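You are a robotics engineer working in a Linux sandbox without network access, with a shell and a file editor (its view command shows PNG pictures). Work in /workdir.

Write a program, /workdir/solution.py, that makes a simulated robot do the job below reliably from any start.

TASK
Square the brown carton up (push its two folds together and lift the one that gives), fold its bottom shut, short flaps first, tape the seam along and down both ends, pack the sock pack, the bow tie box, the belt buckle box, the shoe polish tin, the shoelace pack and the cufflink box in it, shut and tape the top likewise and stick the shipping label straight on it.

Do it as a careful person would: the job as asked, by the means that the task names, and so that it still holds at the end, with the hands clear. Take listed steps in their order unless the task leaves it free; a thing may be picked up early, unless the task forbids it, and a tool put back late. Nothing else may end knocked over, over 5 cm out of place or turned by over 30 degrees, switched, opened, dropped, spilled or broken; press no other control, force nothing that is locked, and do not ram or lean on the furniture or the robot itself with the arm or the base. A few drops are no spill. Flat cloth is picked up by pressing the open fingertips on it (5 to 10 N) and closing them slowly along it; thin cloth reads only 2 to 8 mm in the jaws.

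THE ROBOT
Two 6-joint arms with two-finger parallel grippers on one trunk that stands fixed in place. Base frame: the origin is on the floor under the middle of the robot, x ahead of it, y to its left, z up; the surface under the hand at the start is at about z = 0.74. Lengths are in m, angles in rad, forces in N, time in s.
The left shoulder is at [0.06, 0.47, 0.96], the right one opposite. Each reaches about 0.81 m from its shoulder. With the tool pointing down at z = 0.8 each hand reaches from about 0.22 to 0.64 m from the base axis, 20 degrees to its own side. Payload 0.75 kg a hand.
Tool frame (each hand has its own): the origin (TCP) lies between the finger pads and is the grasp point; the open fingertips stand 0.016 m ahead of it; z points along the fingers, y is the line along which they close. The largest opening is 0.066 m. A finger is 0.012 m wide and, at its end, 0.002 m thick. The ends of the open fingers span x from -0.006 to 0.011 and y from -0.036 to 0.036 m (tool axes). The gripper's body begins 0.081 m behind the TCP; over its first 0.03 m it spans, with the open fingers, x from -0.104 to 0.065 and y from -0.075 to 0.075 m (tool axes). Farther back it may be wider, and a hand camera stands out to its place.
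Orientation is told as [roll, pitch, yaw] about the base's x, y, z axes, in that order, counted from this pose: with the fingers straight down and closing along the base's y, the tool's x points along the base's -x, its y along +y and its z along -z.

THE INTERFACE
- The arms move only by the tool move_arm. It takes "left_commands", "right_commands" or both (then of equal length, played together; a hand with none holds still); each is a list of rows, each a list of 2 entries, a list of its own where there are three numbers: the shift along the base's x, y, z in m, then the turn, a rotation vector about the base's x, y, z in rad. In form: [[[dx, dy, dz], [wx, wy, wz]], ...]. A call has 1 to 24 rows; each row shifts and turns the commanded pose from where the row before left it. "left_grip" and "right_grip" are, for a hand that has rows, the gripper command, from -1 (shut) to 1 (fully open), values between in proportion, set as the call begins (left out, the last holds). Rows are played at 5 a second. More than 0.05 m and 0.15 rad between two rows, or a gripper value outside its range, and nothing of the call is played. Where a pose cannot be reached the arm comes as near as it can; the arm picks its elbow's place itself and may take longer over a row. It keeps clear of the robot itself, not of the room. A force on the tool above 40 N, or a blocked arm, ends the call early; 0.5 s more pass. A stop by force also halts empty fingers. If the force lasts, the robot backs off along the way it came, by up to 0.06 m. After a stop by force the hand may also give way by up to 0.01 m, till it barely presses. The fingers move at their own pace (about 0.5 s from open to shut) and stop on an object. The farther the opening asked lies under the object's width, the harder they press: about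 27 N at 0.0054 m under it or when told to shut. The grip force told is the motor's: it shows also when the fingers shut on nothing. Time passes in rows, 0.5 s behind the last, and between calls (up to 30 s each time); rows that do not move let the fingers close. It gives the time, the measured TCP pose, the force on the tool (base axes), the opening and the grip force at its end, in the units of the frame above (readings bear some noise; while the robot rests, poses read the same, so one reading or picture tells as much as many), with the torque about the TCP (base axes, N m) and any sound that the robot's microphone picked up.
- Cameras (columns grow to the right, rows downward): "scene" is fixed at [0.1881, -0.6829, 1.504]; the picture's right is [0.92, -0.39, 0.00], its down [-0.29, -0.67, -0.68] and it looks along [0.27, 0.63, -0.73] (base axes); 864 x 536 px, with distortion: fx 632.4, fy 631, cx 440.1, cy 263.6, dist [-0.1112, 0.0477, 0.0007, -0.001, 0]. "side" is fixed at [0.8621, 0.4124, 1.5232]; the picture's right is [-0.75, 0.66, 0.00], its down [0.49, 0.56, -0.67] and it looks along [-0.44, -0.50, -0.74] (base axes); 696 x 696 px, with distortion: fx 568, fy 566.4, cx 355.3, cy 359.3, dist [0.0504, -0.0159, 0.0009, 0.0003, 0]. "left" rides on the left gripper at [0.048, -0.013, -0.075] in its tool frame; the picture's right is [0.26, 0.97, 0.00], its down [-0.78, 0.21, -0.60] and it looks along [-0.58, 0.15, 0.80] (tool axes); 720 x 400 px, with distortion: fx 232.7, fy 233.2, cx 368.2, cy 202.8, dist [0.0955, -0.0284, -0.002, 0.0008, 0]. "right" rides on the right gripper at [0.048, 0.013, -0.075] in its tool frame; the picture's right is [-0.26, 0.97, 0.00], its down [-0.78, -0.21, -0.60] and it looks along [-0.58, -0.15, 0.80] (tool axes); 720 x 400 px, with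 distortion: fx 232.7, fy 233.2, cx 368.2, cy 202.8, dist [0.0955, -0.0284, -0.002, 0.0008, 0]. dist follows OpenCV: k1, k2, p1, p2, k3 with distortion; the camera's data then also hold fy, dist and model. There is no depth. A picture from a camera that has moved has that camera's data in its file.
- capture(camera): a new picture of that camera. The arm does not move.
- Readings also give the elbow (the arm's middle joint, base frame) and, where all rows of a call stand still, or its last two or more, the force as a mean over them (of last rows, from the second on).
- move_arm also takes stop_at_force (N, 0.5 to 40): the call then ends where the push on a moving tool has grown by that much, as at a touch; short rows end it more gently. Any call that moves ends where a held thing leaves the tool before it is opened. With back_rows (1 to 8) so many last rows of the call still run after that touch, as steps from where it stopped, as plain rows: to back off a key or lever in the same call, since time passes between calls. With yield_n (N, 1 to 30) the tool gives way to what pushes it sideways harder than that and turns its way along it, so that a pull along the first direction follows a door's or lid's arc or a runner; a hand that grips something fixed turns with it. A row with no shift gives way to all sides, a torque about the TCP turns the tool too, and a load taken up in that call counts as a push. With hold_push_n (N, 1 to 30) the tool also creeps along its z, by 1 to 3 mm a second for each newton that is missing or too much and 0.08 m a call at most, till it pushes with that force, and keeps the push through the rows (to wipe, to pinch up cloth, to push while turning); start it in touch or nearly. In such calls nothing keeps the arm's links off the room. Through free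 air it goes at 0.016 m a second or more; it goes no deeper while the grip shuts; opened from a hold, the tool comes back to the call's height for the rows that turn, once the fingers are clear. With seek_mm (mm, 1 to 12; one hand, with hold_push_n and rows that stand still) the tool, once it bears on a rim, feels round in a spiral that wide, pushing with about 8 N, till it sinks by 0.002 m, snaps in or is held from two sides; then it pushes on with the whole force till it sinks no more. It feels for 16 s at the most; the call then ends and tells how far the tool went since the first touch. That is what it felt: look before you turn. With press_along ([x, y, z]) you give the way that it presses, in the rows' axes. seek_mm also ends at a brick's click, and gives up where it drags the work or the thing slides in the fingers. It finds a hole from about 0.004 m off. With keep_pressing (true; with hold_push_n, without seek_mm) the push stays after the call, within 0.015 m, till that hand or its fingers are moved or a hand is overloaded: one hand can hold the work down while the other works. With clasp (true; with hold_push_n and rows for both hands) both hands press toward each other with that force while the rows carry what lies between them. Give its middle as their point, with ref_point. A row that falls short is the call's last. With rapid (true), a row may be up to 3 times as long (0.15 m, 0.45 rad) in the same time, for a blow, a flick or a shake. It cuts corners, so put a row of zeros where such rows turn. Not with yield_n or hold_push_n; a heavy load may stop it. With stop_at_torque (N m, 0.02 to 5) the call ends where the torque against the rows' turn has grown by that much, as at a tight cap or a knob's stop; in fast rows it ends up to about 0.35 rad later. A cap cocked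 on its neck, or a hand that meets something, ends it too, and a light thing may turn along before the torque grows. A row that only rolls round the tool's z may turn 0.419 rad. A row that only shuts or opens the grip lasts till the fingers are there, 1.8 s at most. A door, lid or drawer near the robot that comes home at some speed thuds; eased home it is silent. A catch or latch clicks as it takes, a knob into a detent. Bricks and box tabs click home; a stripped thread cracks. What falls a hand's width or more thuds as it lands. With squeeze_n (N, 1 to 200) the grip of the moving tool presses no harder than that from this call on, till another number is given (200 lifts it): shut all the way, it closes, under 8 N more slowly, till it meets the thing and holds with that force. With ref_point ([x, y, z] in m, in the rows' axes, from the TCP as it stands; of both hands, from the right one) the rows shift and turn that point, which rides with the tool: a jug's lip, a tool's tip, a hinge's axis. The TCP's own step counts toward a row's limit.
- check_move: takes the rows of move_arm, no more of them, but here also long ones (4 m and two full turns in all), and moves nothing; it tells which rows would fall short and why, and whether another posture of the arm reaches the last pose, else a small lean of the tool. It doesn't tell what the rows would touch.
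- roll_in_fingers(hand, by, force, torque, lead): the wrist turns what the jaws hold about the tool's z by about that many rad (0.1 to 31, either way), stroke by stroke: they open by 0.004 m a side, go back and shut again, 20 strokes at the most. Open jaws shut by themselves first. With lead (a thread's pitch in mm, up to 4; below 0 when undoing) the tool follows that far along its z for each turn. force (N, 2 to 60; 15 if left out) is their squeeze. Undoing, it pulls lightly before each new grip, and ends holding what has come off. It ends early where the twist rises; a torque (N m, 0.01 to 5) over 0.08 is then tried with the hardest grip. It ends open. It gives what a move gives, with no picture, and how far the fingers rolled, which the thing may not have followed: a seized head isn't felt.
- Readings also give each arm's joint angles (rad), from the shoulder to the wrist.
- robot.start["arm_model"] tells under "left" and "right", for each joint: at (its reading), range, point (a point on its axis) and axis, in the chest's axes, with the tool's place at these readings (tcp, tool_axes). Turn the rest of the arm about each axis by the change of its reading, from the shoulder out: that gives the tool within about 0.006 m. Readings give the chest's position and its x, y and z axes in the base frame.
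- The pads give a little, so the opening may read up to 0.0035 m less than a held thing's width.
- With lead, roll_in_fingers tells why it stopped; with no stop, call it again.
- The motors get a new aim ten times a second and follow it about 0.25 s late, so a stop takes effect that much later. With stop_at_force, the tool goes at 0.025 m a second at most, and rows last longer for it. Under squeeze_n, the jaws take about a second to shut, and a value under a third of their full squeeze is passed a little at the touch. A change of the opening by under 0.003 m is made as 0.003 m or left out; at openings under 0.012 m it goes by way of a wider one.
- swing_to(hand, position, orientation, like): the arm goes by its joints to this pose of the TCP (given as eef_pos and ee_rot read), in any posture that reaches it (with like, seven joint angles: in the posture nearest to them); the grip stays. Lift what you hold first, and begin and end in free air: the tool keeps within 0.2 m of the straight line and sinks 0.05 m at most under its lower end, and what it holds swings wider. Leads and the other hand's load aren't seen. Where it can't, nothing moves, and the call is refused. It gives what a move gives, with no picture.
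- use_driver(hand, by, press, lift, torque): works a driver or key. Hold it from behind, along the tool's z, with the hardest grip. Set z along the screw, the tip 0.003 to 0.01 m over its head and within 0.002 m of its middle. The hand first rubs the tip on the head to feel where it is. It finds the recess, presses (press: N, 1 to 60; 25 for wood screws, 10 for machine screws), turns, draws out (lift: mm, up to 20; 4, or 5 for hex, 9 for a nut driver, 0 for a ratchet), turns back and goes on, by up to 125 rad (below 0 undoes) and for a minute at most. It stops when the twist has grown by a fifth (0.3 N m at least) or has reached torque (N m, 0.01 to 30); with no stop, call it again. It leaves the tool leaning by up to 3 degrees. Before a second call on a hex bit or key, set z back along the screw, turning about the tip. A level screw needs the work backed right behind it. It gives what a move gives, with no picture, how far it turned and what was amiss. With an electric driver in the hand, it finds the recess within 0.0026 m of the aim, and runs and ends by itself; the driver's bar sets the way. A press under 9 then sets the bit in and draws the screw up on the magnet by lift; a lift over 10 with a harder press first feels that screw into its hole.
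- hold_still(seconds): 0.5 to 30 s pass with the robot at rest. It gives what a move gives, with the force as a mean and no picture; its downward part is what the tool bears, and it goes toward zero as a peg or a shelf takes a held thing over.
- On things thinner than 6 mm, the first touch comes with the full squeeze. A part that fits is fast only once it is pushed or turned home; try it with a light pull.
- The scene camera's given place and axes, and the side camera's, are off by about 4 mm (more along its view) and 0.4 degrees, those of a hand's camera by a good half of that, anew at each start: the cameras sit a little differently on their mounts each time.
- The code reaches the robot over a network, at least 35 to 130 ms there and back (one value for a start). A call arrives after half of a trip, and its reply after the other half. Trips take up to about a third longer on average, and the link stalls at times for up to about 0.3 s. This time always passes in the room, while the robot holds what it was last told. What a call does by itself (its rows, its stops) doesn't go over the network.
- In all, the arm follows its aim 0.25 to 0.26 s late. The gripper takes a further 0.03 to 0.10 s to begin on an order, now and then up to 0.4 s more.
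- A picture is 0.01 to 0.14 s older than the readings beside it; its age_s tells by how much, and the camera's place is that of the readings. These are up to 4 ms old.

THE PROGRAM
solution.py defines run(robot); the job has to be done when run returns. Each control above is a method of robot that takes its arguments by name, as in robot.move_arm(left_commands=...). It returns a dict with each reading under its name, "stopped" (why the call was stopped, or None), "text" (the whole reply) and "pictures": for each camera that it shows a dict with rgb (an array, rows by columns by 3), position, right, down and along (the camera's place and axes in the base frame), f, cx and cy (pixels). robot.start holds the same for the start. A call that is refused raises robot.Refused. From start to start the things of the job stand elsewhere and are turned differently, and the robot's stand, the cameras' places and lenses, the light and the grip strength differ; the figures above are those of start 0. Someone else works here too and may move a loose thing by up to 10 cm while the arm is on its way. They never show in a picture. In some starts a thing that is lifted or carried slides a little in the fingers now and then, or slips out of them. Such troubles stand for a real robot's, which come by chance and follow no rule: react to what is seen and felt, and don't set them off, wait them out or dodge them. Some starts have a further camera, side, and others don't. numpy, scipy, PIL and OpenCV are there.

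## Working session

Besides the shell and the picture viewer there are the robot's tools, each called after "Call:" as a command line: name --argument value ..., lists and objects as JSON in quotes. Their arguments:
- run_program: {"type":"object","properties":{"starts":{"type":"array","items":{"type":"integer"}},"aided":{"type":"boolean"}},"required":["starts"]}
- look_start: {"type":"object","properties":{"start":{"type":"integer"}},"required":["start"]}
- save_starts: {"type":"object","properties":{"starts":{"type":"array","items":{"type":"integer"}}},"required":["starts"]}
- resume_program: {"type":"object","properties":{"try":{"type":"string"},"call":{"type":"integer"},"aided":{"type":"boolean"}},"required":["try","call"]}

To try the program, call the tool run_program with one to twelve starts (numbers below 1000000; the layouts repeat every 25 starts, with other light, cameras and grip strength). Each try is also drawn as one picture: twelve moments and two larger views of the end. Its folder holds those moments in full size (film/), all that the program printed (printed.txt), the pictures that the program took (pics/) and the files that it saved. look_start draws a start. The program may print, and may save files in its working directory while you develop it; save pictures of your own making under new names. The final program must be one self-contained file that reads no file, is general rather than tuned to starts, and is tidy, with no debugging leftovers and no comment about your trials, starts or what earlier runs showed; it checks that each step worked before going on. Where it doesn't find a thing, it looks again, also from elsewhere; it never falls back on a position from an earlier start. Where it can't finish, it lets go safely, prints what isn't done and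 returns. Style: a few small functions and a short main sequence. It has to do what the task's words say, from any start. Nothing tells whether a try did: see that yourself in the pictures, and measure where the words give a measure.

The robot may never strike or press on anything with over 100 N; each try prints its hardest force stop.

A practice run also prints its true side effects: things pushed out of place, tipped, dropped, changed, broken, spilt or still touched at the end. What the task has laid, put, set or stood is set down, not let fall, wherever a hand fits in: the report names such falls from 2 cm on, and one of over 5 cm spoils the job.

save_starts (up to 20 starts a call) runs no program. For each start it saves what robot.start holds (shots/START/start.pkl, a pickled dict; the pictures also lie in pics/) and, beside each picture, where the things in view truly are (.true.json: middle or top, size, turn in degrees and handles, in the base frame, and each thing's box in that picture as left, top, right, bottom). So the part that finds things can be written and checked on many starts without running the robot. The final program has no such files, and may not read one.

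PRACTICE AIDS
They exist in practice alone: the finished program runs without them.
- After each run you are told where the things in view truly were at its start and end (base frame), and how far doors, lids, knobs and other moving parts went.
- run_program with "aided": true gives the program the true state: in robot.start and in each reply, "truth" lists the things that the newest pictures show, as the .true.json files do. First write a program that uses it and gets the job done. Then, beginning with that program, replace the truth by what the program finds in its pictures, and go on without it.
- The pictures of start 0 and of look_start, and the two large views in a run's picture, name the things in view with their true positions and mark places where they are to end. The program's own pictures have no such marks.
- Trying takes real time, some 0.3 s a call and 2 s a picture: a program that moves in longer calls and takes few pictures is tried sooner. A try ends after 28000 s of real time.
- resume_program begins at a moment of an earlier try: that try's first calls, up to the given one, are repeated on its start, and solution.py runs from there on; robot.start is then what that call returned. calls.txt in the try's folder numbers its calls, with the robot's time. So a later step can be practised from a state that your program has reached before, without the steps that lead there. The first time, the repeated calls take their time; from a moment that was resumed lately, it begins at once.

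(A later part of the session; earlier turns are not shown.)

```bash
cd /workdir && cat src/b_arm.py src/c_plan.py
```

```text
SECTION='The arms'
SIDE={'left':-1,'right':1}; UPPER_ARM=np.array([0.05955,0,0.3]); FOREARM=0.3; WRIST=0.1997; FLANGE=np.array([[0,0,1.],[0,1,0],[-1,0,0]])
LOW=np.array([-3.054,-1.815,0.035,-3.054,-1.833,-3.054]); HIGH=np.array([3.054,1.222,3.107,3.054,2.199,3.054])
PARK=np.array([-1.3,-0.6,2.35,0,0.7,0])
NOTE='How far each joint trails its aim through friction (rad) and gives under load (rad per N m).'
FRICTION=np.array([5.,13,10,5,3,7])*0.001; GIVE=np.array([12.5,6,4,13,7,20])*0.001; MOST_BIAS=GIVE*[5,6,4,1.5,2,0.5]
def shoulder(hand): return np.array([0.06,-0.47*SIDE[hand],0.96])
def chain(hand,q):
    """The tool's pose, and a point on each joint's axis with that axis."""
    side=SIDE[hand]; base=shoulder(hand); A=rz(side*q[0]); B=A@ry(q[1]); C=B@ry(q[2]-np.pi/2); D=C@rx(side*q[3]); E=D@ry(q[4]); F=E@rx(side*q[5])
    elbow=base+B@UPPER_ARM; wrist=elbow+C[:,0]*FOREARM; axes=[side*A[:,2],A[:,1],B[:,1],side*C[:,0],D[:,1],side*E[:,0]]
    return wrist+F[:,0]*WRIST,F@FLANGE,np.array([base,base,elbow,wrist,wrist,wrist]),np.array(axes)
def inverse(hand,p,M,near):
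    """The joints for a tool pose, with the wrist flipped the way that is nearer to `near`."""
    side=SIDE[hand]; wrist=p-M[:,2]*WRIST-shoulder(hand); upper=norm(UPPER_ARM); far=np.clip(norm(wrist),0.01,upper+FOREARM-0.0001)
    crook=np.arctan2(UPPER_ARM[0],UPPER_ARM[2]); inner=np.arccos(np.clip((upper**2+far**2-FOREARM**2)/(2*upper*far),-1,1))
    yaw=np.arctan2(wrist[1],wrist[0]); lift=np.arctan2(norm(wrist[:2]),wrist[2])-inner-crook
    elbow=np.pi-np.arccos((upper**2+FOREARM**2-far**2)/(2*upper*FOREARM))+crook
    W=(rz(yaw)@ry(lift+elbow-np.pi/2)).T@M@FLANGE.T; bend=np.arccos(np.clip(W[0,0],-1,1))
    both=[np.array([side*yaw,lift,elbow,side*np.arctan2(k*W[1,0],-k*W[2,0]),k*bend,side*np.arctan2(k*W[0,1],k*W[0,2])]) for k in (1,-1)]
    return min(both,key=lambda q:np.abs(q-near).sum())
def told_pose(reply,hand): return np.array(reply[hand+'_eef_pos']),Rotation.from_euler('xyz',reply[hand+'_ee_rot']).as_matrix()@DOWN
class Arm:
    """One soft arm: where it is meant to be (q), how it is off (errors), and what it holds and pushes with."""
    def __init__(s,name,reply):
        s.name=name; s.errors=np.zeros(18); s.grip=1; s.halt(reply); s.let_go()
    def read(s,reply): return inverse(s.name,*told_pose(reply,s.name),np.delete(reply[s.name+'_joint angles'],2))
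    def halt(s,reply):
        """Take up from wherever the arm has been stopped."""
        s.q=s.read(reply); s.sent=told_pose(reply,s.name); s.in_step=False; s.way=np.zeros(6); s.pushed=NO_PUSH; s.relax()
    def relax(s): s.push=NO_PUSH; s.give=np.zeros(3); s.bias=np.zeros(6)
    def let_go(s): s.held=np.zeros((0,4)); s.lever=np.zeros(3); s.load=np.zeros(3),0; s.widest=1
    def pose(s,q=None,errors=None):
        """The tool's true pose; the errors are the joints' offsets and the shoulder's shift and turn."""
        errors=s.errors if errors is None else errors; p,M=chain(s.name,(s.q if q is None else q)+errors[:6])[:2]; base=shoulder(s.name); B=rv(errors[9:12])
        return base+B@(p-base)+errors[6:9],B@M
    def solve(s,pose,near):
        base=shoulder(s.name); B=rv(s.errors[9:12]).T
        q=inverse(s.name,base+B@(pose[0]-s.errors[6:9]-base),B@pose[1],near+s.errors[:6])-s.errors[:6]
        if (q<LOW+0.03).any() or (q>HIGH-0.03).any() or q[2]<0.5: raise Unreachable(f'the {s.name} hand cannot reach {pose[0].round(2)}')
        return q
    def follow(s,pose,last):
        """Joints for a pose close by; where the wrist is straight they give up a little of its turn."""
        try:
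            q=s.solve(pose,last)
            if np.abs(q-last).max()<0.3: return q
        except Unreachable:
            if abs(last[4])>0.3: raise
        q=last
        for _ in range(7):
            p,M=s.pose(q); points,axes=chain(s.name,q+s.errors[:6])[2:]; miss=pose[0]-p; twist=turn_of(pose[1]@M.T)
            J=np.vstack([np.cross(axes,p-points).T*1000,axes.T*60,np.eye(6)*3])
            q=np.clip(q+np.linalg.lstsq(J,np.r_[miss*1000,twist*60,(last-q)*3],rcond=None)[0],LOW+0.03,HIGH-0.03)
        if norm(miss)>0.002 or norm(twist)>0.06: raise Unreachable(f'the {s.name} hand cannot pass {pose[0].round(2)}')
        return q
    def track(s,poses,step=0.03,q=None):
        """Joints along straight lines through the poses."""
        q=s.q if q is None else q; path=[]
        for (p,M),goal in zip([s.pose(q)]+poses,poses):
            shift=goal[0]-p; turn=turn_of(goal[1]@M.T); n=int(max(norm(shift)/step,norm(turn)/0.1))+1
            for k in range(1,n+1): q=s.follow((p+shift*k/n,rv(turn*k/n)@M),q); path.append(q)
        return path
    def can_track(s,poses):
        try: return bool(s.track(poses))
        except Unreachable: return False
    def sweep(s,goal): return list(np.linspace(s.q,goal,int(np.abs(goal-s.q).max()/0.1)+2)[1:])
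    def aim(s,q,part=1):
        """The pose to command so that the arm comes to q in spite of friction, weight and its push."""
        s.way=np.clip(s.way+(q-s.q)/0.002,-1,1); s.q=q; p,M,points,axes=chain(s.name,q); force=s.pushed*(1-part)+s.push*part
        if part==1: s.pushed=s.push
        def torque(at,force): return np.cross(axes,p+M@at-points)@force
        lead=torque(-0.1*Z,Z)*[0,0.055,0,0.16,0.12,0]+GIVE*(torque(s.load[0],Z*s.load[1])+torque(s.lever,force))
        return chain(s.name,np.clip(q+FRICTION*s.way+s.bias+lead,LOW+0.005,HIGH-0.005))[:2]
class Rig:
    """The robot with both its arms. Moves take each hand's way under that hand's name."""
    def __init__(s,robot):
        s.robot=robot; s.reply=robot.start; s.arms={hand:Arm(hand,s.reply) for hand in SIDE}; s.left,s.right=s.arms.values(); s.scene_errors=np.zeros(6); s.heard=''
    def call(s,name,**arguments):
        s.reply=getattr(s.robot,name)(**arguments); s.heard+=s.reply['text'].partition('heard:')[2].partition('\n')[0]
        if 'left the tool' in s.reply['text']: s.left.halt(s.reply); s.right.halt(s.reply)
        return s.reply
    def other(s,arm): return s.left if arm is s.right else s.right
    def at(s,arm): return arm.pose(arm.read(s.reply))
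    def width(s,arm): return s.reply[arm.name+'_width']
    def wait(s,seconds): s.call('hold_still',seconds=seconds)
    def play(s,**paths):
        """Go through lists of joints; tells whether nothing stopped the arms."""
        n=max(map(len,paths.values())); rows={hand:[] for hand in paths}
        for k in range(n):
            steps={}
            for hand,path in paths.items():
                arm=s.arms[hand]; p,M=arm.aim(path[min(k,len(path)-1)],(k+1)/n); steps[hand]=np.array([p-arm.sent[0],turn_of(M@arm.sent[1].T)]); arm.sent=p,M
            parts=int(max((norm(step)/[0.049,0.148]).max() for step in steps.values()))+1
            for hand,step in steps.items(): rows[hand]+=[(step/parts).tolist()]*parts
        for k in range(0,len(rows[hand]),24):
            reply=s.call('move_arm',**{hand+'_commands':rows[hand][k:k+24] for hand in paths},**{hand+'_grip':s.arms[hand].grip for hand in paths})
            if reply['stopped'] or 'out of reach' in reply['text']:
                for hand in paths: s.arms[hand].halt(reply)
                return False
        return True
    def grip(s,arm,grip):
        """Move the fingers and return their opening."""
        arm.grip=grip; s.play(**{arm.name:[arm.q]*5}); return s.width(arm)
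    def go(s,step=0.015,**ways):
        """Go straight to a pose, or through a list of poses."""
        return s.play(**{hand:s.arms[hand].track(way if isinstance(way,list) else [way],step) for hand,way in ways.items()})
    def settle(s,*arms,within=0.002):
        """Make up for what the resting arms are off."""
        for _ in range(3):
            todo={}
            for arm in arms:
                lag=arm.q-arm.read(s.reply); (p,M),(p_now,M_now)=arm.pose(),s.at(arm); big=np.abs(lag)>0.0015
                if norm(p-p_now)>within or norm(turn_of(M@M_now.T))>5*within:
                    arm.bias+=np.clip(lag,-0.03,0.03)*big; arm.way=np.where(big&(arm.way*lag<0),0.7*np.sign(lag),arm.way); todo[arm.name]=[arm.q]
            if not todo or not s.play(**todo): return
    def servo(s,**ways):
        """Go through lists of steps (pose, push, normal), a call each, making up for what the soft joints have lagged.
        Where a normal is given the hand keeps its push along it and finds its own place.
        Tells whether all went through, with no stop and no jaws pried open."""
        for steps in zip(*ways.values()):
            steps={s.arms[hand]:step for hand,step in zip(ways,steps)}
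            for arm,step in steps.items(): arm.push=step[1]
            if not s.go(0.012,**{arm.name:(step[0][0]+arm.give,step[0][1]) for arm,step in steps.items()}): return False
            for arm,((p,M),_,*normals) in steps.items():
                p_now,M_now=s.at(arm)
                for normal in normals:
                    arm.give=np.clip(arm.give+normal*(normal@(p_now-p-arm.give+(M_now-M)@arm.lever)),-0.02,0.02); arm.q=arm.follow((p+arm.give,M),arm.q)
                lag=arm.q-arm.read(s.reply); arm.bias=np.clip(arm.bias+0.7*lag*(np.abs(lag)>0.0015),-MOST_BIAS,MOST_BIAS)
                if s.width(arm)>arm.widest: return False
        return True
    def steer(s,**ways):
        """Servo through poses in free air."""
        return s.servo(**{hand:[(pose,NO_PUSH) for pose in way] for hand,way in ways.items()})
    def swing(s,arm,q):
        """Let the robot itself take an arm to these joints, which also brings the commanded pose back in step."""
        before=arm.q; p,M=arm.aim(q); angles=Rotation.from_matrix(M@DOWN.T).as_euler('xyz')
        try: reply=s.call('swing_to',hand=arm.name,position=p.tolist(),orientation=angles.tolist(),like=np.insert(q,2,0).tolist())
        except s.robot.Refused: arm.q=before; return s.play(**{arm.name:arm.sweep(q)})
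        arm.sent=p,M; arm.in_step=True
        if reply['stopped']: arm.halt(reply)
        return arm.in_step
    def slew(s,arm,goal):
        """Straight move of the joints; rows cannot pass a straight wrist, so that stretch is swung."""
        path=arm.sweep(goal); least=0.12 if min(arm.q[4],goal[4])>0.12 else 0.3
        while path:
            bent=[abs(q[4])>least for q in path]
            if bent[0] and abs(arm.q[4])>least and arm.in_step: n=(bent+[False]).index(False); fine=s.play(**{arm.name:path[:n]})
            else: n=min((bent+[True]).index(True)+1,len(path),10); fine=s.swing(arm,path[n-1])
            if not fine: return False
            if np.abs(arm.read(s.reply)-arm.q).max()>0.5 and abs(arm.q[4])>0.12: arm.halt(s.reply); return False
            path=path[n:]
        return True
    def shoot(s,name): return View(s,name,s.robot.capture(camera=name)['pictures'][name])
SECTION='Ways through free air'
NOTE='Spheres (x, y, z, radius) that cover a finger and the rest of the hand, in tool axes.'
FINGER=np.array([[.002,.002,.012,.005],[.001,.005,-.002,.010],[0,.008,-.02,.016],[.012,.011,-.043,.016],[-.012,.011,-.043,.016],[0,.01,-.065,.021]])
PALM=np.array([[0,y,-.086,.023] for y in (-.058,-.03,0,.03,.058)]+[[0,0,-.115,.04],[0,.03,-.115,.028],[0,-.03,-.115,.028],[0,0,-.16,.035],[0,0,-.2,.042],[-.094,0,-.112,.033],[-.055,0,-.125,.02],[.055,0,-.08,.016],[.04,0,-.095,.016]])
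FINGERTIPS=np.array([[x,y,0.016] for x in (-0.004,0.007) for y in (-0.002,0.002)]); TIP=FINGERTIPS.mean(0)
NOTE="The layer of things on the table and what stands behind it; the robot's deck and the axes of its shoulders."
ROOM=[block([-1,-2,0],[2,2,.82]),block([.69,-2,0],[2,2,1.06])]
TRUNK=stack([block([-.5,-.62,0],[.16,.62,.83])]+[block(shoulder(hand)-Z*0.13,shoulder(hand)) for hand in SIDE])
WRISTS=np.array([[0,0,1.5,*wrist] for wrist in [(0,1,0),(0,-1,0),(2,-1,-2),(2,1,-2),(-2,1,2),(-2,-1,2),(3,1,0),(-3,1,0),(2,1,2),(-2,1,-2)]])
def poke(point,normal,M):
    """Pose in which the shut fingertips, turned as M, touch a point of a face."""
    return point-M@TIP-normal*((FINGERTIPS-TIP)@M.T@normal).min(),M
def attitude(spin,across,along):
    """Axes of a hand that points down, spun by some degrees and slanted by two slopes."""
    return tool([across,along,-1],rz(rad(spin))@Y)
def raised(arm,pose,height):
    """A pose above the given one, leant towards the shoulder if the arm needs that."""
    axis=unit(np.cross(pose[0]-shoulder(arm.name),Z))
    for lean in np.arange(0,0.7,0.1):
        p,M=pose[0]+Z*height,rv(axis*lean)@pose[1]
        if norm(p-M[:,2]*WRIST-shoulder(arm.name))<0.58: break
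    return p,M
def lift_off(rig,arm):
    """Take a hand that is not parked straight up from whatever it touches."""
    arm.relax(); way=[rig.at(arm),raised(arm,rig.at(arm),0.05)]
    if not np.allclose(arm.q,PARK) and arm.can_track(way): rig.go(**{arm.name:way})
def body(arm,q,grip=None):
    """Spheres that cover the arm, its hand and what the hand holds."""
    p,M,points,_=chain(arm.name,q+arm.errors[:6]); finger=FINGER+[0,0.0165*((arm.grip if grip is None else grip)+1),0,0]
    hand=np.vstack([finger,finger*[1,-1,1,1],PALM,arm.held]); links=np.vstack([np.linspace(points[2],points[3],7)[:-1],np.linspace(points[2],points[0],7)[1:4]])
    return np.vstack([np.column_stack([p+hand[:,:3]@M.T,hand[:,3]]),np.column_stack([links,np.full(len(links),0.042)])])
def own_room(spheres):
    """How much farther a body keeps from the trunk than the robot insists on, and its hand from its own upper arm."""
    return min((gaps(spheres[:-3],TRUNK)-[0.012,0.118,0.118]).min(),apart(spheres[:-9],spheres[-3:]))
def room_for(arm,pose,stacked,grip):
    """How far the arm keeps from the solids at a pose, less a little if its elbow or wrist is nearly straight."""
    for near in WRISTS[:3]:
        try: q=arm.solve(pose,near)
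        except Unreachable: continue
        spheres=body(arm,q,grip); return min(gaps(spheres,stacked).min(),2*own_room(spheres),0.012)-0.01*ramp(q[2],0.9,0.5)-0.01*ramp(abs(q[4]),0.5,0.1)
    return -1
def join(start,goal,clear):
    """Grow a random tree of clear joint moves from either end until the two meet."""
    trees=[[[start]],[[goal]]]; chance=np.random.default_rng(0); low=LOW+[1.6,.7,.55,.05,2.2 if min(start[4],goal[4])>0 else .05,.05]
    for k in range(1500):
        q=start+(goal-start)*chance.random()+chance.normal([0,-.25,0,0,0,0],np.array([.3,.35,.3,.5,.5,.5])*(1+k/300)); q=np.clip(q,low,HIGH-[1,.05,.3,.05,.05,.05])
        near=min(trees[k%2],key=lambda way:np.abs(way[-1]-q).sum()); q=near[-1]+(q-near[-1])*min(1,chance.uniform(0.15,1.5)/np.abs(q-near[-1]).max())
        if clear(near[-1],q):
            trees[k%2].append(near+[q]); far=min(trees[1-k%2],key=lambda way:np.abs(way[-1]-q).sum())
            if clear(q,far[-1]): return (near+[q]+far[::-1])[::1-2*(k%2)]
    raise Unreachable('there is no free way for the arm')
def route(arm,goal,other,solids):
    """Corners of a joint path to the goal that keeps clear of the solids and of the other arm."""
    stacked=stack(ROOM+solids); them=body(other,other.q)
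    def room(q):
        mine=body(arm,q); return np.r_[gaps(mine,stacked).min(0),apart(mine,them)-0.015,own_room(mine)+0.015]
    ends=[(q,room(q)) for q in (arm.q,goal)]
    def free(q): return (room(q)>=np.min([np.minimum(0.025,there-0.004+0.03*np.abs(q-end).max()) for end,there in ends],0)).all()
    def clear(a,b):
        n=int(np.abs((b-a)*[1,1,1,.5,.6,.35]).max()/0.035)+1
        return all(free(a+(b-a)*k/n) for k in sorted(range(1,n+1),key=lambda k:-(k&-k)))
    if clear(arm.q,goal): return [goal]
    way=join(arm.q,goal,clear)
    for _ in range(2):
        rest=[q for a,b in zip(way,way[1:]) for q in ((a+b)/2,b)]; way=way[:1]
        while rest:
            k=next(k for k in reversed(range(len(rest))) if k==0 or clear(way[-1],rest[k])); way.append(rest[k]); rest=rest[k+1:]
    return way[1:]
def posture(arm,poses,fits=lambda path:True):
    """Joints for the first of the poses from which all of them can be followed."""
    seen=[]; paths=[]; trouble=Unreachable(f'the {arm.name} arm has no fit posture')
    for near in WRISTS:
        try:
            q=arm.solve(poses[0],near)
            if not any(np.allclose(q,other) for other in seen): seen.append(q); paths.append(np.array([q]+arm.track(poses[1:],q=q)))
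        except Unreachable as why: trouble=why
    paths=[path for path in paths if fits(path) and min(own_room(body(arm,q,0)) for q in path)>-0.002]
    if not paths: raise trouble
    return min(paths,key=lambda path:np.abs(np.diff(path,axis=0)).sum()+0.3*np.abs(path[0]-arm.q).sum()+0.5*np.abs(path[:,3]).max())[0]
def travel(rig,arm,goal,solids,grip=None):
    """Bring an arm through free air to some joints, or to the start of a list of poses."""
    q=posture(arm,goal) if isinstance(goal,list) else goal; arm.relax()
    if grip is not None and grip!=arm.grip: rig.grip(arm,grip)
    for _ in range(4):
        if np.allclose(arm.q,q) or all(rig.slew(arm,corner) for corner in route(arm,q,rig.other(arm),solids)): return
    raise Unreachable(f'the {arm.name} arm is held up on its way')
```

```bash
cd /workdir && cat src/f_survey.py src/k_label.py; cat dev/h.py dev/h2.py
```

```text
SECTION='Finding one\'s bearings'
ARM_SIGMA=np.array([.015,.015,.015,.05,.05,.04]+[.008]*6+[.002]*3+[.004]*3); SCENE_SIGMA=np.array([.005]*3+[.006]*3)
ALL_ROUND=[(0.10,0,0.33,0),(0.12,0.1,0.28,1.3),(0.22,0.12,0.24,0.3),(0.26,0,0.22,0),(0.22,-0.12,0.24,-0.3),(0.12,-0.1,0.28,-1.3),(0,0,0.27,-2.2)]
SPYING=[(0.04,0.06,0.32,0),(0.06,-0.06,0.32,1.2)]
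GRID=np.moveaxis(np.mgrid[0.2:0.699:0.005,-0.7:0.699:0.005,TABLE+0.002:TABLE+0.1:0.02],0,-1)
class Job:
    """The robot and what it knows about the table."""
    def __init__(s,robot):
        s.rig=Rig(robot); s.box=None; s.gun=None; s.label=None; s.goods=[]; s.packed=[]; s.carried=None; s.clutter=[]
    def around(s,*but):
        """Everything on the table as solids, but for some things."""
        things=[thing for thing in (s.gun,s.label,*s.goods) if thing and thing.place is not None and thing not in but]
        return s.clutter+[solid for thing in things for solid in thing.solids()]+(s.box.boards() if s.box and s.box not in but else [])
    def large(s,but):
        """The solids that may hide a thing or be taken for it."""
        return s.box.boards()+[solid for thing in (s.gun,s.label) if thing.place is not None and thing is not but for solid in thing.solids()]
    def look_at_box(s,corner_range=4,flap_range=10,hands=SIDE,or_else=()):
        """Find the carton again, if need be from more sides, as it is thought to be or else in one of some other states."""
        target=spot(s.box.place,s.box.rim()*0.7 if s.box.upright else 0.08*np.sin(s.box.corner)); views=[]; boxes=[s.box,*or_else]
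        for stands in ([(0.27,0.12,0.25,0),(0.27,-0.12,0.25,0)],[(0.18,0,0.33,0),(0.35,0,0.2,0)]):
            for hand in hands: views+=look(s.rig,s.rig.arms[hand],target,stands,s.around()); s.park(s.rig.arms[hand])
            views.append(s.rig.shoot('scene')); scores=[box.find(views,corner_range,flap_range) for box in boxes]
            if any(scores): s.box=boxes[np.argmax(scores)]; return
            corner_range*=3; flap_range*=2
        raise Trouble('the carton does not look as it should')
    def box_moved(s):
        """Whether the carton, seen from where the hands are, has been moved since it was last looked at; notes its new place."""
        box=copy.deepcopy(s.box); views=[s.rig.shoot(name) for name in ('scene',*SIDE)]
        moved=(box.find(views,0.1,0.1) or box.find(views[:1],0.1,0.1)) and norm((box.place-s.box.place)*[1,1,0.15])>0.014
        if moved: s.box.place=box.place
        return moved
    def check_box(s):
        if s.box_moved(): raise Trouble('the carton has been moved')
    def look_for(s,thing,arm,from_above=False):
        """Find a thing again from where the hand is, and failing that from further places; tells how far it has moved."""
        before=thing.place; views=look(s.rig,arm,thing.top(),SPYING,s.around()) if from_above else [s.rig.shoot(arm.name)]; views.append(s.rig.shoot('scene'))
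        for k,shift in enumerate(((0,0),(0,0.15),(0,-0.15),(-0.1,0),(0.1,0),(0,0.3),(0,-0.3),(0,0))):
            if thing.find(views,s.large(thing),s.edge,0.14 if k<2 else 1): return norm(thing.place[:2]-before[:2])
            views+=look(s.rig,arm,spot(before[:2]+shift),SPYING,s.around())
        raise Trouble(f'the {thing.name} is lost')
    def park(s,*arms):
        for arm in arms or s.rig.arms.values(): travel(s.rig,arm,PARK,s.around())
def find_flat(views):
    """The flat carton's rough place."""
    def parts(x): return [(CARD,[corners((spot(x,0.005),rz(x[2]),[TALL/2+FLAP,(LONG+SHORT)/2,0.001]))])]
    guesses=[(*xy,heading) for view in views for xy in view.blobs(CARD,0,0.02,0.2) for heading in rad([-60,-30,0,30,60,90])]
    place,share=match(views,parts,guesses,[0.02,0.02,0.1])
    if share<0.5: return None
    return Carton([*place[:2],wrap(place[2],np.pi)],corner=FLAT)
def calibrate(rig,box,views):
    """Find the errors of both arms and of the cameras, and the flat carton's place, from its outline in all the views."""
    share_of={'left':slice(3,21),'right':slice(21,39),'scene':slice(39,45)}
    def model(x): return box.boards(np.r_[x[:3],FLAT,np.zeros(4)]),[view.correct(x[share_of[view.name]]) for view in views]
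    x,share=fit_outline(np.r_[box.place,np.zeros(42)],np.r_[0.02,0.02,0.05,ARM_SIGMA,ARM_SIGMA,SCENE_SIGMA],model,(35,20,8,4,3))
    if share>0.6: box.place=x[:3]; rig.left.errors,rig.right.errors,rig.scene_errors=(x[part] for part in share_of.values())
    return share>0.6
def get_bearings(job):
    rig=job.rig; views=[View(rig,name,rig.reply['pictures'][name]) for name in ('scene',*SIDE)]; job.park()
    for attempt in range(3):
        views+=[rig.shoot('scene')]; box=find_flat(views); middle=spot(box.place if box else (0.45,0.15-0.3*attempt)); views=[]
        for arm in (rig.right,rig.left): views+=look(rig,arm,middle,ALL_ROUND,[]); job.park(arm)
        views+=[rig.shoot('scene')]
        if box and calibrate(rig,box,views): job.box=box; return views
    raise Trouble('the flat carton was not found')
def look_over(job):
    rig=job.rig; views=[]
    for arm,targets in ((rig.right,[(0.5,-0.55)]),(rig.left,[(0.38,0),(0.58,0.05),(0.58,0.25),(0.38,0.2),(0.38,0.4),(0.58,0.45)])):
        for target in targets: views+=look(rig,arm,spot(target),SPYING,job.around())
        job.park(arm)
    return views
def survey(job):
    views=get_bearings(job); views+=look_over(job); take_stock(job,views)
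def take_stock(job,views):
    heights=carve(views); job.edge=GRID[np.argmax((heights[:,40:-40]==0).mean(1)>0.3),0,0,0]; job.gun,job.label,job.goods=Gun(),Label(),shopping_list()
    for thing in (job.gun,job.label,*job.goods):
        if not thing.find(views,job.large(thing),job.edge): raise Trouble(f'the {thing.name} was not found')
    map_clutter(job,heights)
def carve(views):
    """For each spot of the grid, the height up to which no two views show the bare table through it."""
    points=GRID.reshape(-1,3); votes=0
    for view in views:
        _,saturation,value=view.hsv(); votes+=view.sees(points)&(view.sample(((saturation<0.13)&(value>0.6)).astype(np.float32),points)>0.9)
    return 0.02*np.cumprod(votes.reshape(GRID.shape[:3])<2,axis=2).sum(2)
def map_clutter(job,heights):
    """Whatever else stands on the table, as blocks."""
    floor=GRID[:,:,0].reshape(-1,3); job.clutter=[]; heights[GRID[:,:,0,0]<job.edge+0.01]=0
    for middle,M,half in job.around(): heights[gaps(np.column_stack([floor,np.full(len(floor),0.014)]),stack([(spot(middle),M,half)])).reshape(heights.shape)<0]=0
    tiles=(heights*ndimage.binary_opening(heights>0,np.ones((2,2)))).reshape(50,2,140,2).max((1,3))
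    while tiles.any():
        i,j=np.argwhere(tiles)[0]; height=tiles[i,j]; wide=np.argmin(np.append(tiles[i,j:]==height,False)); deep=np.argmin(np.append((tiles[i:,j:j+wide]==height).all(1),False))
        low=np.array([0.1975+0.01*i,-0.7025+0.01*j,TABLE]); job.clutter.append(block(low,low+[0.01*deep,0.01*wide,height])); tiles[i:i+deep,j:j+wide]=0
SECTION='The label'
PINCH=0.014; BESIDE=0.042
def label_grasp(label,spin,flip,pitch,back=0,lift=0):
    """A hand's pose at the label's free end, or some way back from it."""
    p,K=label.frame(); M=K@ry(pitch)@rz(spin)@tool(X,flip*Z); return p+K@[PINCH-label.size[0]/2-back,0,label.height+lift]-M@TIP,M
def label_lay(box,spin,flip,slope,back=0):
    """That hand's pose while the label's far end rests in its place beside the seam and the label has that slope."""
    free=(Label.size[0]-PINCH)*0.985; M=rz(-np.pi/2)@ry(rad(31)/np.cos(spin)**0.5)@rz(spin)@tool(X,flip*Z)
    tip=np.array([BESIDE,free*np.cos(rad(slope))-Label.size[0]/2+back,BOARD/2+0.003+free*np.sin(rad(slope))+0.3*back]); return box.at(tip-M@TIP,M)
def label_way(label,grip):
    """On to the label, and back and up with it."""
    return [label_grasp(label,*grip,*step) for step in ((0.04,0),(0.02,0),(0,0),(0.01,0.002),(0.04,0.012),(0.07,0.06),(0.08,0.12))]
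def plan_label(job):
    """The arm and the grasp (spin, flip, pitch) that have the most room to take the label and can lay it; the left arm if it can."""
    stacked=stack(job.around(job.label)); grips=[(spin,flip,pitch) for spin in rad(np.arange(-60,61,15)) for flip in (1,-1) for pitch in rad([18,28,38])]
    for arm in job.rig.arms.values():
        def merit(grip): return min(room_for(arm,pose,stacked,-0.3) for pose in label_way(job.label,grip)[::2])-0.01*abs(grip[0])-0.01*grip[2]
        for grip in sorted(grips,key=merit,reverse=True):
            if merit(grip)<-0.015: break
            with contextlib.suppress(Unreachable):
                posture(arm,label_way(job.label,grip)); posture(arm,[label_lay(job.box,*grip[:2],slope) for slope in (42,7)]); return arm,grip
    raise Trouble('there is no room to take the label')
def take_label(job):
    """Draw the label off its feeder; returns the arm that holds it, and the spin and the flip of the grasp."""
    rig=job.rig; label=job.label; job.park(); job.look_for(label,rig.left,True)
    arm,grip=plan_label(job); way=label_way(label,grip); job.park(rig.other(arm)); travel(rig,arm,way,job.around(),-0.3)
    rig.settle(arm); rig.steer(**{arm.name:way[1:3]}); rig.settle(arm); rig.grip(arm,-1); rig.go(0.01,**{arm.name:way[3:]})
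    arm.held=np.array([[0,0,0.05,0.045],[0,-0.02*grip[1],0.09,0.045]]); return arm,grip[:2]
def dab_pose(box,arm,x,y,height=0):
    return box.at(*poke(np.array([BESIDE+x,y,BOARD/2+height]),Z,attitude(0,0.55,0.15) if arm.name=='right' else attitude(170,-0.45,-0.3)))
def dab(job,arm,x,y):
    """Press the fingertips on the label at a point given from its middle."""
    rig=job.rig; arm.push=NO_PUSH; rig.go(**{arm.name:up(arm.pose(),0.012)}); rig.steer(**{arm.name:[dab_pose(job.box,arm,x,y,0.01)]})
    arm.push=-7*Z; rig.go(**{arm.name:[dab_pose(job.box,arm,x,y)]*3})
def lay_label(job,arm,grip):
    """Lower the label on to the carton from its far end, pin it there with the other hand, let go and dab it down all over."""
    rig=job.rig; other=rig.other(arm); box=job.box
    for _ in range(2):
        way=[label_lay(box,*grip,slope) for slope in (42,32,22,12,7)]; travel(rig,arm,[up(way[0],0.03)]+way,job.around(job.label))
        if not job.box_moved(): break
    rig.settle(arm); rig.steer(**{arm.name:way}); arm.let_go()
    travel(rig,other,[dab_pose(box,other,0,*where) for where in ((-0.045,0.04),(-0.045,0),(0.05,0))],job.around(job.label),-1); dab(job,other,0,-0.045); dab(job,other,0,-0.02)
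    off=label_lay(box,*grip,7,0.06); rig.grip(arm,-0.75); arm.relax(); rig.go(0.005,**{arm.name:[off,up(off,0.04)]}); job.park(arm)
    for y in np.linspace(-0.046,0.046,5):
        for x in (-0.024,0,0.024): dab(job,other,x,y)
    other.relax(); rig.go(**{other.name:up(other.pose(),0.05)})
def label_skew(job):
    """By how many degrees the label on the carton is off the line of the seam, or None if it does not show there."""
    rig=job.rig; job.look_at_box(1,1); box=job.box; views=look(rig,rig.right,box.at(X*BESIDE)[0],SPYING,job.around()); job.park()
    def model(x): return [(LIGHT,[corners((*box.at(np.array([x[0],x[1],BOARD/2]),rz(x[2])),np.r_[Label.size[::-1]/2,0]))])]
    (across,along,skew),share=match(views+[rig.shoot('scene')],model,[(BESIDE,0,0)],[0.005,0.005,0.05])
    return np.degrees(abs(skew)) if share>0.5 and np.hypot(across-BESIDE,along)<0.04 else None
def stick_label(job):
    for _ in range(3):
        if job.label.skew is None: bring_back(job); lay_label(job,*take_label(job)); job.label.skew=label_skew(job)
    if job.label.skew is None: raise Trouble('the label does not show on the carton')
    if job.label.skew>5: raise Trouble(f'the label sits {job.label.skew:.0f} degrees askew')
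# ---- dev harness
import sys, os, pickle, json, glob, time, traceback
LOG=open('log.txt','w'); np.set_printoptions(precision=3,suppress=True,linewidth=220); deg=np.degrees
def log(*a): print(*a,file=LOG); LOG.flush()
TRUTH={}; FRESH={}; COUNT=[0]; _call=Rig.call
def _logged(s,name,**kw):
    try: r=_call(s,name,**kw)
    except s.robot.Refused as e: COUNT[0]+=1; log(COUNT[0],'!! refused',name,str(e)[:150]); raise
    COUNT[0]+=1
    for t in r.get('truth',[]): TRUTH[t['name']]=t; FRESH[t['name']]=COUNT[0]
    for h,a in s.arms.items():
        if h+'_commands' in kw or kw.get('hand')==h:
            q=a.read(r); p,M=a.pose(q); p0,M0=a.pose()
            log(COUNT[0],name[0],h[0],'at',p,'err',np.round((p-p0)*1000).astype(int),'rot',np.round(turn_of(M@M0.T)*1000).astype(int),'push',np.round(a.push,1),'w',r[h+'_width'],'q',np.round(q,2),'F',r[h+'_force'])
    extra=[l for l in r['text'].split('\n') if l and not l.startswith(('left_','right_','chest','clock','left joints allow','right joints allow','stops so far'))]
    if extra==['heard: rip']: log('   rip')
    elif extra: log('   !!',COUNT[0],str(extra)[:200])
    return r
Rig.call=_logged
def now(n): return TRUTH[n] if n in TRUTH and COUNT[0]-FRESH[n]<25 else None
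def true_box():
    f=lambda *ns:' '.join(('%.0f'%now('brown carton '+n)['now'] if now('brown carton '+n) else '.') for n in ns); c=now('brown carton'); W=('front','left','back','right')
    return f"{c and (c['centre'],c['yaw'],c['tilt'])} wall {f('right wall')} bot {f(*[w+' bottom flap' for w in W])} top {f(*[w+' top flap' for w in W])}"
def watch(name,after,owner=None):
    f=getattr(owner,name) if owner else globals().get(name)
    if f is None: return
    def g(*a,**k):
        t=time.process_time(); out=f(*a,**k)
        try: after(out,time.process_time()-t,*a,**k)
        except Exception as e: log('## watch failed',name,repr(e))
        return out
    setattr(owner,name,g) if owner else globals().__setitem__(name,g)
SHARE=[0]
watch('fit_outline',lambda out,t,*a:SHARE.__setitem__(0,out[1]))
def box_error(box):
    c=now('brown carton')
    if not c: return ''
    m=min((b[0] for b in box.boards()[::6]),key=lambda m:norm(m-c['centre'])); return f"ERR {np.round((m-c['centre'])*1000).astype(int)} {wrap(deg(box.place[2])-c['yaw']-90,180):.1f}"
watch('find',lambda out,t,box,views,*a:log('##',COUNT[0],'box',int(out),'U' if box.upright else 'L',f'{SHARE[0]:.2f} {t:.0f}s',box.place[:2],f'{deg(box.place[2]):.1f} c{deg(box.corner):.0f}',np.round(box.flaps).astype(int),box_error(box),'|',true_box()),Carton)
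watch('calibrate',lambda out,t,rig,box,views:log('##',COUNT[0],'cal',out,f'{SHARE[0]:.2f} {t:.0f}s n={len(views)}',box.place,box_error(box),'\n',*[f'{np.round(e*1000).astype(int)}\n' for e in (rig.left.errors,rig.right.errors,rig.scene_errors)]))
if os.path.exists('/workdir/dev/h2.py'): exec(open('/workdir/dev/h2.py').read())
class Pickler(pickle.Pickler):
    def persistent_id(s,o):
        if isinstance(o,type) and o.__name__ in globals() and globals()[o.__name__] is o and o.__name__!='Rotation': return o.__name__
class Unpickler(pickle.Unpickler):
    def persistent_load(s,n): return globals()[n]
def checkpoint(job,k):
    rig=job.rig; robot,reply=rig.robot,rig.reply; rig.robot=None; rig.reply={a:b for a,b in reply.items() if a!='pictures'}; views=job.__dict__.pop('views',None)
    with open(f'ck_{k}.pkl','wb') as f: Pickler(f).dump((COUNT[0],job,TRUTH,FRESH))
    rig.robot,rig.reply=robot,reply
def restore(run,k):
    with open(sorted(glob.glob(f'/workdir/runs/{run}*/ck_{k}.pkl'))[0],'rb') as f: COUNT[0],job,T,F=Unpickler(f).load()
    TRUTH.update(T); FRESH.update(F)
    job.rig.heard=''
    for g in job.goods: g.__dict__.update({k:v for n in shopping_list() if n.name==g.name for k,v in n.__dict__.items()})
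    return job
_shoot=Rig.shoot; SHOTS=[]
def _kept(s,name):
    r=s.robot.capture(camera=name); COUNT[0]+=1; log(COUNT[0],'capture',name); c=r['pictures'][name]
    for t in r.get('truth',[]): TRUTH[t['name']]=t; FRESH[t['name']]=COUNT[0]
    with open('shots.pkl','ab') as f: pickle.dump((COUNT[0],name,{k:w for k,w in s.reply.items() if k not in('pictures','text','truth')},{k:w for k,w in c.items() if k!='rgb'},int(c['rgb'][::7,::7].sum()),r.get('truth',[])),f)
    return View(s,name,c)
Rig.shoot=_kept
_play=Rig.play
def _snapped(s,**paths):
    out=_play(s,**paths); f=sys._getframe(1); names=[]
    while f: names.append(f.f_code.co_name); f=f.f_back
    if SNAP and SNAP.split(':')[0] in names and not {'travel','look_at_box','look_for'}&set(names):
        for cam in (SNAP.split(':')[1:] or ['scene']): s.shoot(cam)
        log('#t',COUNT[0],true_box())
    return out
Rig.play=_snapped
def run(robot):
    first=0
    if RESUME: job=restore(*RESUME); job.rig.robot=robot; first=RESUME[1]
    else: job=Job(robot)
    t0=time.time()
    for k in range(first,min(len(STEPS),STOP)):
        name,step=STEPS[k]; checkpoint(job,k); log('## STEP',k,name,'at call',COUNT[0],f'{time.time()-t0:.0f}s')
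        try: do(job,step)
        except Exception as e:
            log('## FAILED',k,name,repr(e),'\n',''.join(traceback.format_exc().splitlines(True)[-14:])); print('FAILED',k,name,repr(e)); checkpoint(job,'fail')
            if 'dry' in os.getcwd(): raise
            for n in ('scene','left','right'): job.rig.shoot(n)
            withdraw(job); return
    checkpoint(job,k+1); STOP>50 and withdraw(job); log('## END at call',COUNT[0],f'{time.time()-t0:.0f}s'); print('done',k)
def thing_error(s):
    t=TRUTH.get({'tape gun':'blue tape gun','label':'shipping label'}.get(s.name,s.name))
    if not t or s.place is None: return ''
    p,K=s.frame(); yaw=t['yaw']
    if s.name=='tape gun': p=p+K@[-0.041,-0.008,0]; period=360
    elif s.name=='label': yaw+=90; period=180
    else: period=1e-3 if s.round else 90 if s.size[0]<0.06 else 180
    return f"ERR {np.round((p-t['centre'])[:2]*1000).astype(int)} {wrap(deg(s.place[2])-yaw,period):.0f}"
watch('match',lambda out,t,*a:SHARE.__setitem__(0,out[1]))
watch('find',lambda out,t,s,views,*a:log('##',COUNT[0],s.name,out,f'{SHARE[0]:.2f} {t:.1f}s',s.place,thing_error(s)),Thing)
watch('measure_seat',lambda out,t,*a:log('##',COUNT[0],'seat',out.slip,f'{SHARE[0]:.2f}'))
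_withdraw=withdraw
def withdraw(job):
    if sys.exc_info()[1]: log('## TROUBLE',COUNT[0],repr(sys.exc_info()[1]),'>'.join(f.name for f in traceback.extract_tb(sys.exc_info()[2])))
    _withdraw(job)
for _n in ('tape_gaps','label_skew','is_packed','put_aside','free_up','pass_over','slide','set_down','take','roll_up','roll_down','fold','hold_down','gives','lift_fold','feel_wall'): watch(_n,lambda out,t,*a,_n=_n:log('##',COUNT[0],_n,out,*[x.name for x in a if isinstance(x,Good)],f'{t:.0f}s'))
watch('box_moved',lambda out,t,*a:log('##',COUNT[0],'moved',out),Job)
```

```bash
cd /workdir && grep -n -E '^##|!!' runs/086_start59/log.txt | tail -40 | cut -c1-220; cat src/e_things.py
```

```text
1666:## 1301 box 112607 U 0.55 3s [ 0.379 -0.081] 57.0 c89 [87 93 89 95] ERR [2 0 1] 2.0 | ([0.426, -0.009, 0.795], -35.0, 90) wall 90 bot . 90 90 . top 91 96 90 97
1676:## 1310 hold_down True 0s
1680:## 1313 box 116191 U 0.65 2s [ 0.375 -0.081] 54.0 c89 [90 93 90 95] ERR [ 1 -1  1] -1.0 | ([0.427, -0.011, 0.795], -35.0, 90) wall 90 bot 90 90 90 . top 91 96 91 97
1681:## 1313 moved False
1685:## 1316 tape gun False -0.56 0.5s [ 0.626 -0.693  6.1  ] ERR [-61 -64] -97
1691:## 1321 tape gun False -0.64 0.7s [ 0.626 -0.693  6.1  ] ERR [-61 -64] -97
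1698:## 1327 tape gun False 0.91 0.8s [ 0.626 -0.693  6.1  ] ERR [-61 -64] -97
1703:## 1331 tape gun False 0.91 1.1s [ 0.626 -0.693  6.1  ] ERR [-61 -64] -97
1708:## 1335 tape gun False -0.59 1.7s [ 0.626 -0.693  6.1  ] ERR [-61 -64] -97
1713:## 1339 tape gun False -0.59 2.0s [ 0.626 -0.693  6.1  ] ERR [-61 -64] -97
1720:## 1345 tape gun False -0.59 2.6s [ 0.626 -0.693  6.1  ] ERR [-61 -64] -97
1725:## 1349 tape gun False -0.63 2.8s [ 0.626 -0.693  6.1  ] ERR [-61 -64] -97
1730:## TROUBLE 1353 Trouble('the tape gun is lost') do>tape>take_gun>look_for
1750:## 1372 box 115359 U 0.55 3s [ 0.379 -0.083] 55.8 c89 [88 93 93 96] ERR [ 1 -2  1] 1.8 | ([0.427, -0.01, 0.795], -36.0, 90) wall 90 bot 90 90 90 . top 91 96 91 97
1759:## 1380 hold_down True 0s
1763:## 1383 box 116692 U 0.68 2s [ 0.376 -0.083] 53.5 c89 [90 93 90 96] ERR [ 1 -2  1] -1.5 | ([0.428, -0.012, 0.795], -35.0, 90) wall 90 bot 90 90 90 . top 91 96 91 97
1764:## 1383 moved False
1768:## 1386 tape gun False -0.56 0.5s [ 0.626 -0.693  6.1  ] ERR [-61 -64] -97
1774:## 1391 tape gun False -0.64 0.7s [ 0.626 -0.693  6.1  ] ERR [-61 -64] -97
1781:## 1397 tape gun False 0.89 0.8s [ 0.626 -0.693  6.1  ] ERR [-61 -64] -97
1786:## 1401 tape gun False 0.89 1.0s [ 0.626 -0.693  6.1  ] ERR [-61 -64] -97
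1791:## 1405 tape gun False 0.89 1.3s [ 0.626 -0.693  6.1  ] ERR [-61 -64] -97
1796:## 1409 tape gun False 0.00 2.1s [ 0.626 -0.693  6.1  ] ERR [-61 -64] -97
1803:## 1415 tape gun False -0.59 2.1s [ 0.626 -0.693  6.1  ] ERR [-61 -64] -97
1808:## 1419 tape gun False -0.63 2.2s [ 0.626 -0.693  6.1  ] ERR [-61 -64] -97
1813:## TROUBLE 1423 Trouble('the tape gun is lost') do>tape>take_gun>look_for
1833:## 1442 box 114797 U 0.58 3s [ 0.378 -0.084] 54.7 c89 [88 92 94 96] ERR [ 2 -3  1] 0.7 | ([0.427, -0.011, 0.795], -36.0, 90) wall 90 bot 90 90 90 . top 91 96 91 97
1842:## 1450 hold_down True 0s
1846:## 1453 box 117634 U 0.65 2s [ 0.375 -0.083] 52.6 c89 [90 92 90 96] ERR [ 1 -2  1] -1.4 | ([0.428, -0.013, 0.795], -36.0, 90) wall 90 bot 90 90 90 . top 91 96 91 97
1847:## 1453 moved False
1851:## 1456 tape gun False -0.55 0.4s [ 0.626 -0.693  6.1  ] ERR [-61 -64] -97
1857:## 1461 tape gun False -0.64 0.7s [ 0.626 -0.693  6.1  ] ERR [-61 -64] -97
1864:## 1467 tape gun False 0.90 0.7s [ 0.626 -0.693  6.1  ] ERR [-61 -64] -97
1869:## 1471 tape gun False 0.90 1.0s [ 0.626 -0.693  6.1  ] ERR [-61 -64] -97
1874:## 1475 tape gun False -0.59 1.5s [ 0.626 -0.693  6.1  ] ERR [-61 -64] -97
1879:## 1479 tape gun False -0.59 1.9s [ 0.626 -0.693  6.1  ] ERR [-61 -64] -97
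1886:## 1485 tape gun False -0.59 2.2s [ 0.626 -0.693  6.1  ] ERR [-61 -64] -97
1891:## 1489 tape gun False -0.64 2.4s [ 0.626 -0.693  6.1  ] ERR [-61 -64] -97
1896:## FAILED 11 tape the top Trouble('the tape gun is lost') 
1915:## TROUBLE 1496 Trouble('the tape gun is lost') run>do>tape>take_gun>look_for
SECTION='The things of the job'
LONG=0.24; SHORT=0.17; TALL=0.106; FLAP=0.085; BOARD=0.0035; FLAT=rad(2.2)
class Carton:
    """The carton, lying on a long wall or upright. Its place is that of the middle of its walls; its flaps are those at the
    end to be worked on, in degrees inward, and at the other end they stand straight until that end is sealed."""
    def __init__(s,place,upright=False,sealed=False,corner=np.pi/2):
        s.place=np.array(place,float); s.upright=upright; s.sealed=sealed; s.corner=corner; s.flaps=np.zeros(4)
    def rim(s): return TALL+(BOARD if s.sealed else FLAP+0.001)
    def at(s,point,M=np.eye(3)):
        """A pose given from the middle of the upper rim, with x across the seam and y along it."""
        K=rz(s.place[2]); return spot(s.place,s.rim())+K@point,K@M
    def state(s): return np.r_[s.place,s.corner,rad(s.flaps)]
    def boards(s,state=None):
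        """The four walls and the eight flaps as solids."""
        state=s.state() if state is None else state; K=rz(state[2])@ry(s.upright*np.pi/2); across=np.array([0,-np.cos(state[3]),np.sin(state[3])])*SHORT/2
        middle=spot(state,s.rim()-TALL/2 if s.upright else BOARD+across[2]); folds=[-across-Y*LONG/2,-across+Y*LONG/2,across+Y*LONG/2,across-Y*LONG/2]; boards=[]
        for k in range(4):
            a,b=folds[k],folds[(k+1)%4]; along=unit(b-a); inward=np.cross(X,along); wall=(a+b-inward*BOARD)/2; half=TALL/2-k%2*0.004
            boards.append((wall,X,along,[half,norm(b-a)/2,BOARD/2]))
            for end,angle in ((-1,state[4+k]),(1,s.sealed*np.pi/2)):
                out=end*X*np.cos(angle)+inward*np.sin(angle); boards.append((wall+end*half*X+out*FLAP/2,out,along,[FLAP/2,norm(b-a)/2-0.002-k%2*0.001,BOARD/2]))
        return [(middle+K@centre,K@np.column_stack([x,y,np.cross(x,y)]),np.array(half)) for centre,x,y,half in boards]
    def find(s,views,corner_range,flap_range):
        """Take the carton's state from the views and tell how much card that explains, or 0 if its outline does not fit.
        The ranges tell by how many degrees its folds may have changed."""
        def parts(x): return [(CARD,list(map(corners,s.boards(np.r_[x,s.state()[len(x):]]))))]
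        n=4 if corner_range>10 else 3
        guesses=[s.state()[:n]]+[np.r_[*s.place[:2],heading,s.corner][:n] for heading in s.place[2]+rad([-40,-20,20,40])]
        guesses+=[np.r_[xy,guess[2:]] for guess in guesses for view in views for xy in view.blobs(CARD,s.boards()[3][0][2]-TABLE,0.012,0.3)]
        for view in views: view.ignore([])
        kept=np.r_[match(views,parts,guesses,[0.015,0.015,0.1,0.2][:n],1)[0],s.state()[n:]]; state=kept.copy()
        for k in range(4,8):
            changes=np.arange(-1,1.1,0.25)*rad(flap_range); scores=[agreement(views,parts(state+np.eye(8)[k]*change))[0]-300*abs(change) for change in changes]
            state[k]+=changes[np.argmax(scores)]
        sigma=np.r_[0.02,0.02,0.1,rad([min(corner_range,8)]+[min(flap_range,8)]*4)]; fits=[fit_outline(x,sigma,lambda x:(s.boards(x),views),(20,12,7,4,3)) for x in np.unique([kept,state],axis=0)]
        state,share=max(fits,key=lambda fit:fit[1])
        if share<0.5: return 0
        s.place,s.corner,s.flaps=state[:3],state[3],np.degrees(state[4:]); return max(agreement(views,parts(state))[0],1)
class Thing:
    """Something that lies on the table and is known by the paints of its parts."""
    place=None; level=0
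    def frame(s,place=None):
        place=s.place if place is None else place; return spot(place,s.level),rz(place[2])
    def at(s,place,level=0):
        """The thing as it would be at another place, on the table or on something that high."""
        other=copy.copy(s); other.place=place; other.level=level; return other
    def top(s): return spot(s.place,s.level+s.patch[1])
    def solids(s):
        p,K=s.frame(); return [(p+K@middle,K,half) for middle,_,half in s.blocks]
    def painted(s,place):
        p,K=s.frame(place); return [(paint,[p+points@K.T],weight) for paint,points,weight in s.parts]
    def fit(s,views,allowed):
        """The place that fits the views best, among the allowed ones, and how well."""
        paint,height,least,most=s.patch; height+=s.level; spots={tuple((xy/0.02).round()):xy for view in views for xy in view.blobs(paint,height,least,most) if allowed(xy)}
        spots=sorted(spots.values(),key=lambda xy:-agreement(views,[(paint,[drum(spot(xy,height),0.016,0)])])[0])[:4]
        guesses=[(*xy,heading) for xy in spots for heading in s.headings]+([] if s.place is None else [s.place])
        if not guesses: return None,0
        place,_=match(views,s.painted,guesses,[0.005,0.005,0.1]); return match(views,s.painted,[place]+[(*place[:2],heading) for heading in s.headings],[0.003,0.003,0.1])
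    def find(s,views,others,edge,reach=np.inf):
        """Take the thing's place from the views, if they show it beyond the table's edge and within reach of where it was."""
        def allowed(xy): return edge+0.005<xy[0]<0.72 and (s.place is None or norm(xy-s.place[:2])<reach)
        for view in views: view.ignore(others)
        place,share=s.fit(views,allowed); found=share>0.3 and allowed(place[:2])
        if found: s.place=place
        return found
class Gun(Thing):
    """The tape gun. Its place is that of its roll, with x along the handle to the front; `roller` is from there."""
    name='tape gun'; home=None; patch=BLUE,0.053,0.001,0.008; headings=np.arange(0,6.2,0.26); roller=np.array([0.103,-0.059,0.029])
    handle=corners(block([-0.192,-0.036,0.013],[-0.062,-0.014,0.045])); roll=drum(Z*0.029,0.0535,0.024); hub=drum(Z*0.053,0.037,0.001)
    parts=[(BLUE,handle,1),(ORANGE,roll,1),(ORANGE,hub,-1),(BLUE,hub,1)]
    blocks=[block([-x,-y,0],[x,y,0.056]) for x,y in ((0.054,0.022),(0.04,0.04),(0.022,0.054))]+[block([-0.195,-0.04,0],[-0.04,-0.01,0.047]),block([0.03,-0.072,0],[0.115,-0.03,0.058])]
class Label(Thing):
    """The label on its feeder. Its place is that of its middle, with x pointing away from its free end."""
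    name='label'; skew=None; size=np.array([0.114,0.076]); height=0.075; patch=WHITE,height,0.002,0.012; headings=np.arange(0,6.2,0.35)
    blocks=[block([-0.034,-0.059,0],[0.086,0.059,height]),block([*-size/2,height-0.001],[*size/2,height+0.001])]
    parts=[(DARK,corners(blocks[0]),1),(DARK,corners(blocks[1]),-1),(LIGHT,corners(blocks[1]),1)]
class Good(Thing):
    """One of the things to pack, with the stack (row) that it goes on and how far the hand tilts to get it there."""
    def __init__(s,name,paint,size,row,tilt):
        s.name=name; s.paint=paint; s.row=row; s.tilt=rad(tilt); s.round='tin' in name; s.lay(size)
    def lay(s,size):
        """Take the thing to lie with this length, width and height."""
        s.size=np.array(size); s.blocks=[(Z*size[2]/2,np.eye(3),s.size/2)]; s.patch=s.paint,size[2],size[0]*size[1]/8,0.012
        hull=drum(Z*size[2]/2,size[0]/2,size[2]/2) if s.round else corners(s.blocks[0])
        s.parts=[(s.paint,hull[1::2]*([0.75,0.52,1] if size[1]>size[2] else [0.6,0.2,1]) if s.paint==PRINT else hull,1)]
        s.headings=[0] if s.round else np.arange(0,3.1,0.26)
    def fit(s,views,allowed):
        place,share=super().fit(views,allowed); return s.by_outline(views,place) if s.paint==PRINT and share>0.2 else place,share
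    def by_outline(s,views,place):
        """The place close by at which the top is brighter than what shows beside it, along most of its outline."""
        rim=np.array([np.roll([side,along],axis) for axis in (0,1) for side in (-1,1) for along in np.linspace(-0.85,0.85,8)])
        places=place+np.mgrid[-0.012:0.013:0.002,-0.012:0.013:0.002,0:3.14:0.06].reshape(3,-1).T; turned=np.exp(1j*places[:,2:]); score=0
        def ring(out):
            xy=places[:,:2]@[[1],[1j]]+turned*((rim*s.size[:2]/2+out*np.trunc(rim))@[1,1j]); return np.column_stack([xy.real.ravel(),xy.imag.ravel(),np.full(xy.size,TABLE+s.level+s.size[2])])
        rings=ring(-0.0015),ring(0.0015)
        for view in sorted(views,key=lambda view:agreement([view],s.painted(place)))[-4:]:
            inside,outside=(view.sample(np.log(view.colour()[:,:,1]),points) for points in rings); score+=ramp(inside-outside,0,0.06).reshape(len(places),-1).sum(1)
        return places[np.argmax(score)]
    def has_tipped(s,width):
        """Whether the jaws have found it as wide as it should be high; if so, it is taken to lie on its side from now on."""
        tipped=abs(width-s.size[2])<0.004 and not s.round
        if tipped: s.lay(s.size[[0,2,1]])
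        return tipped
def shopping_list():
    """The goods in the order in which they build two low stacks."""
    return [Good('bow tie box',(0,10,0.3,0.9,0.15,9),[0.085,0.048,0.026],-1,15),Good('sock pack',(186,12,0.22,0.9,0.15,9),[0.085,0.05,0.038],1,14),
            Good('shoelace pack',(47,6,0.42,1.1,0.3,9),[0.075,0.034,0.02],-1,11),Good('belt buckle box',PRINT,[0.056,0.05,0.024],1,8),
            Good('cufflink box',(225,8,0.28,0.9,0.15,9),[0.05,0.044,0.03],-1,6),Good('shoe polish tin',(135,22,0.18,0.9,0.1,9),[0.053,0.053,0.022],1,5)]
```

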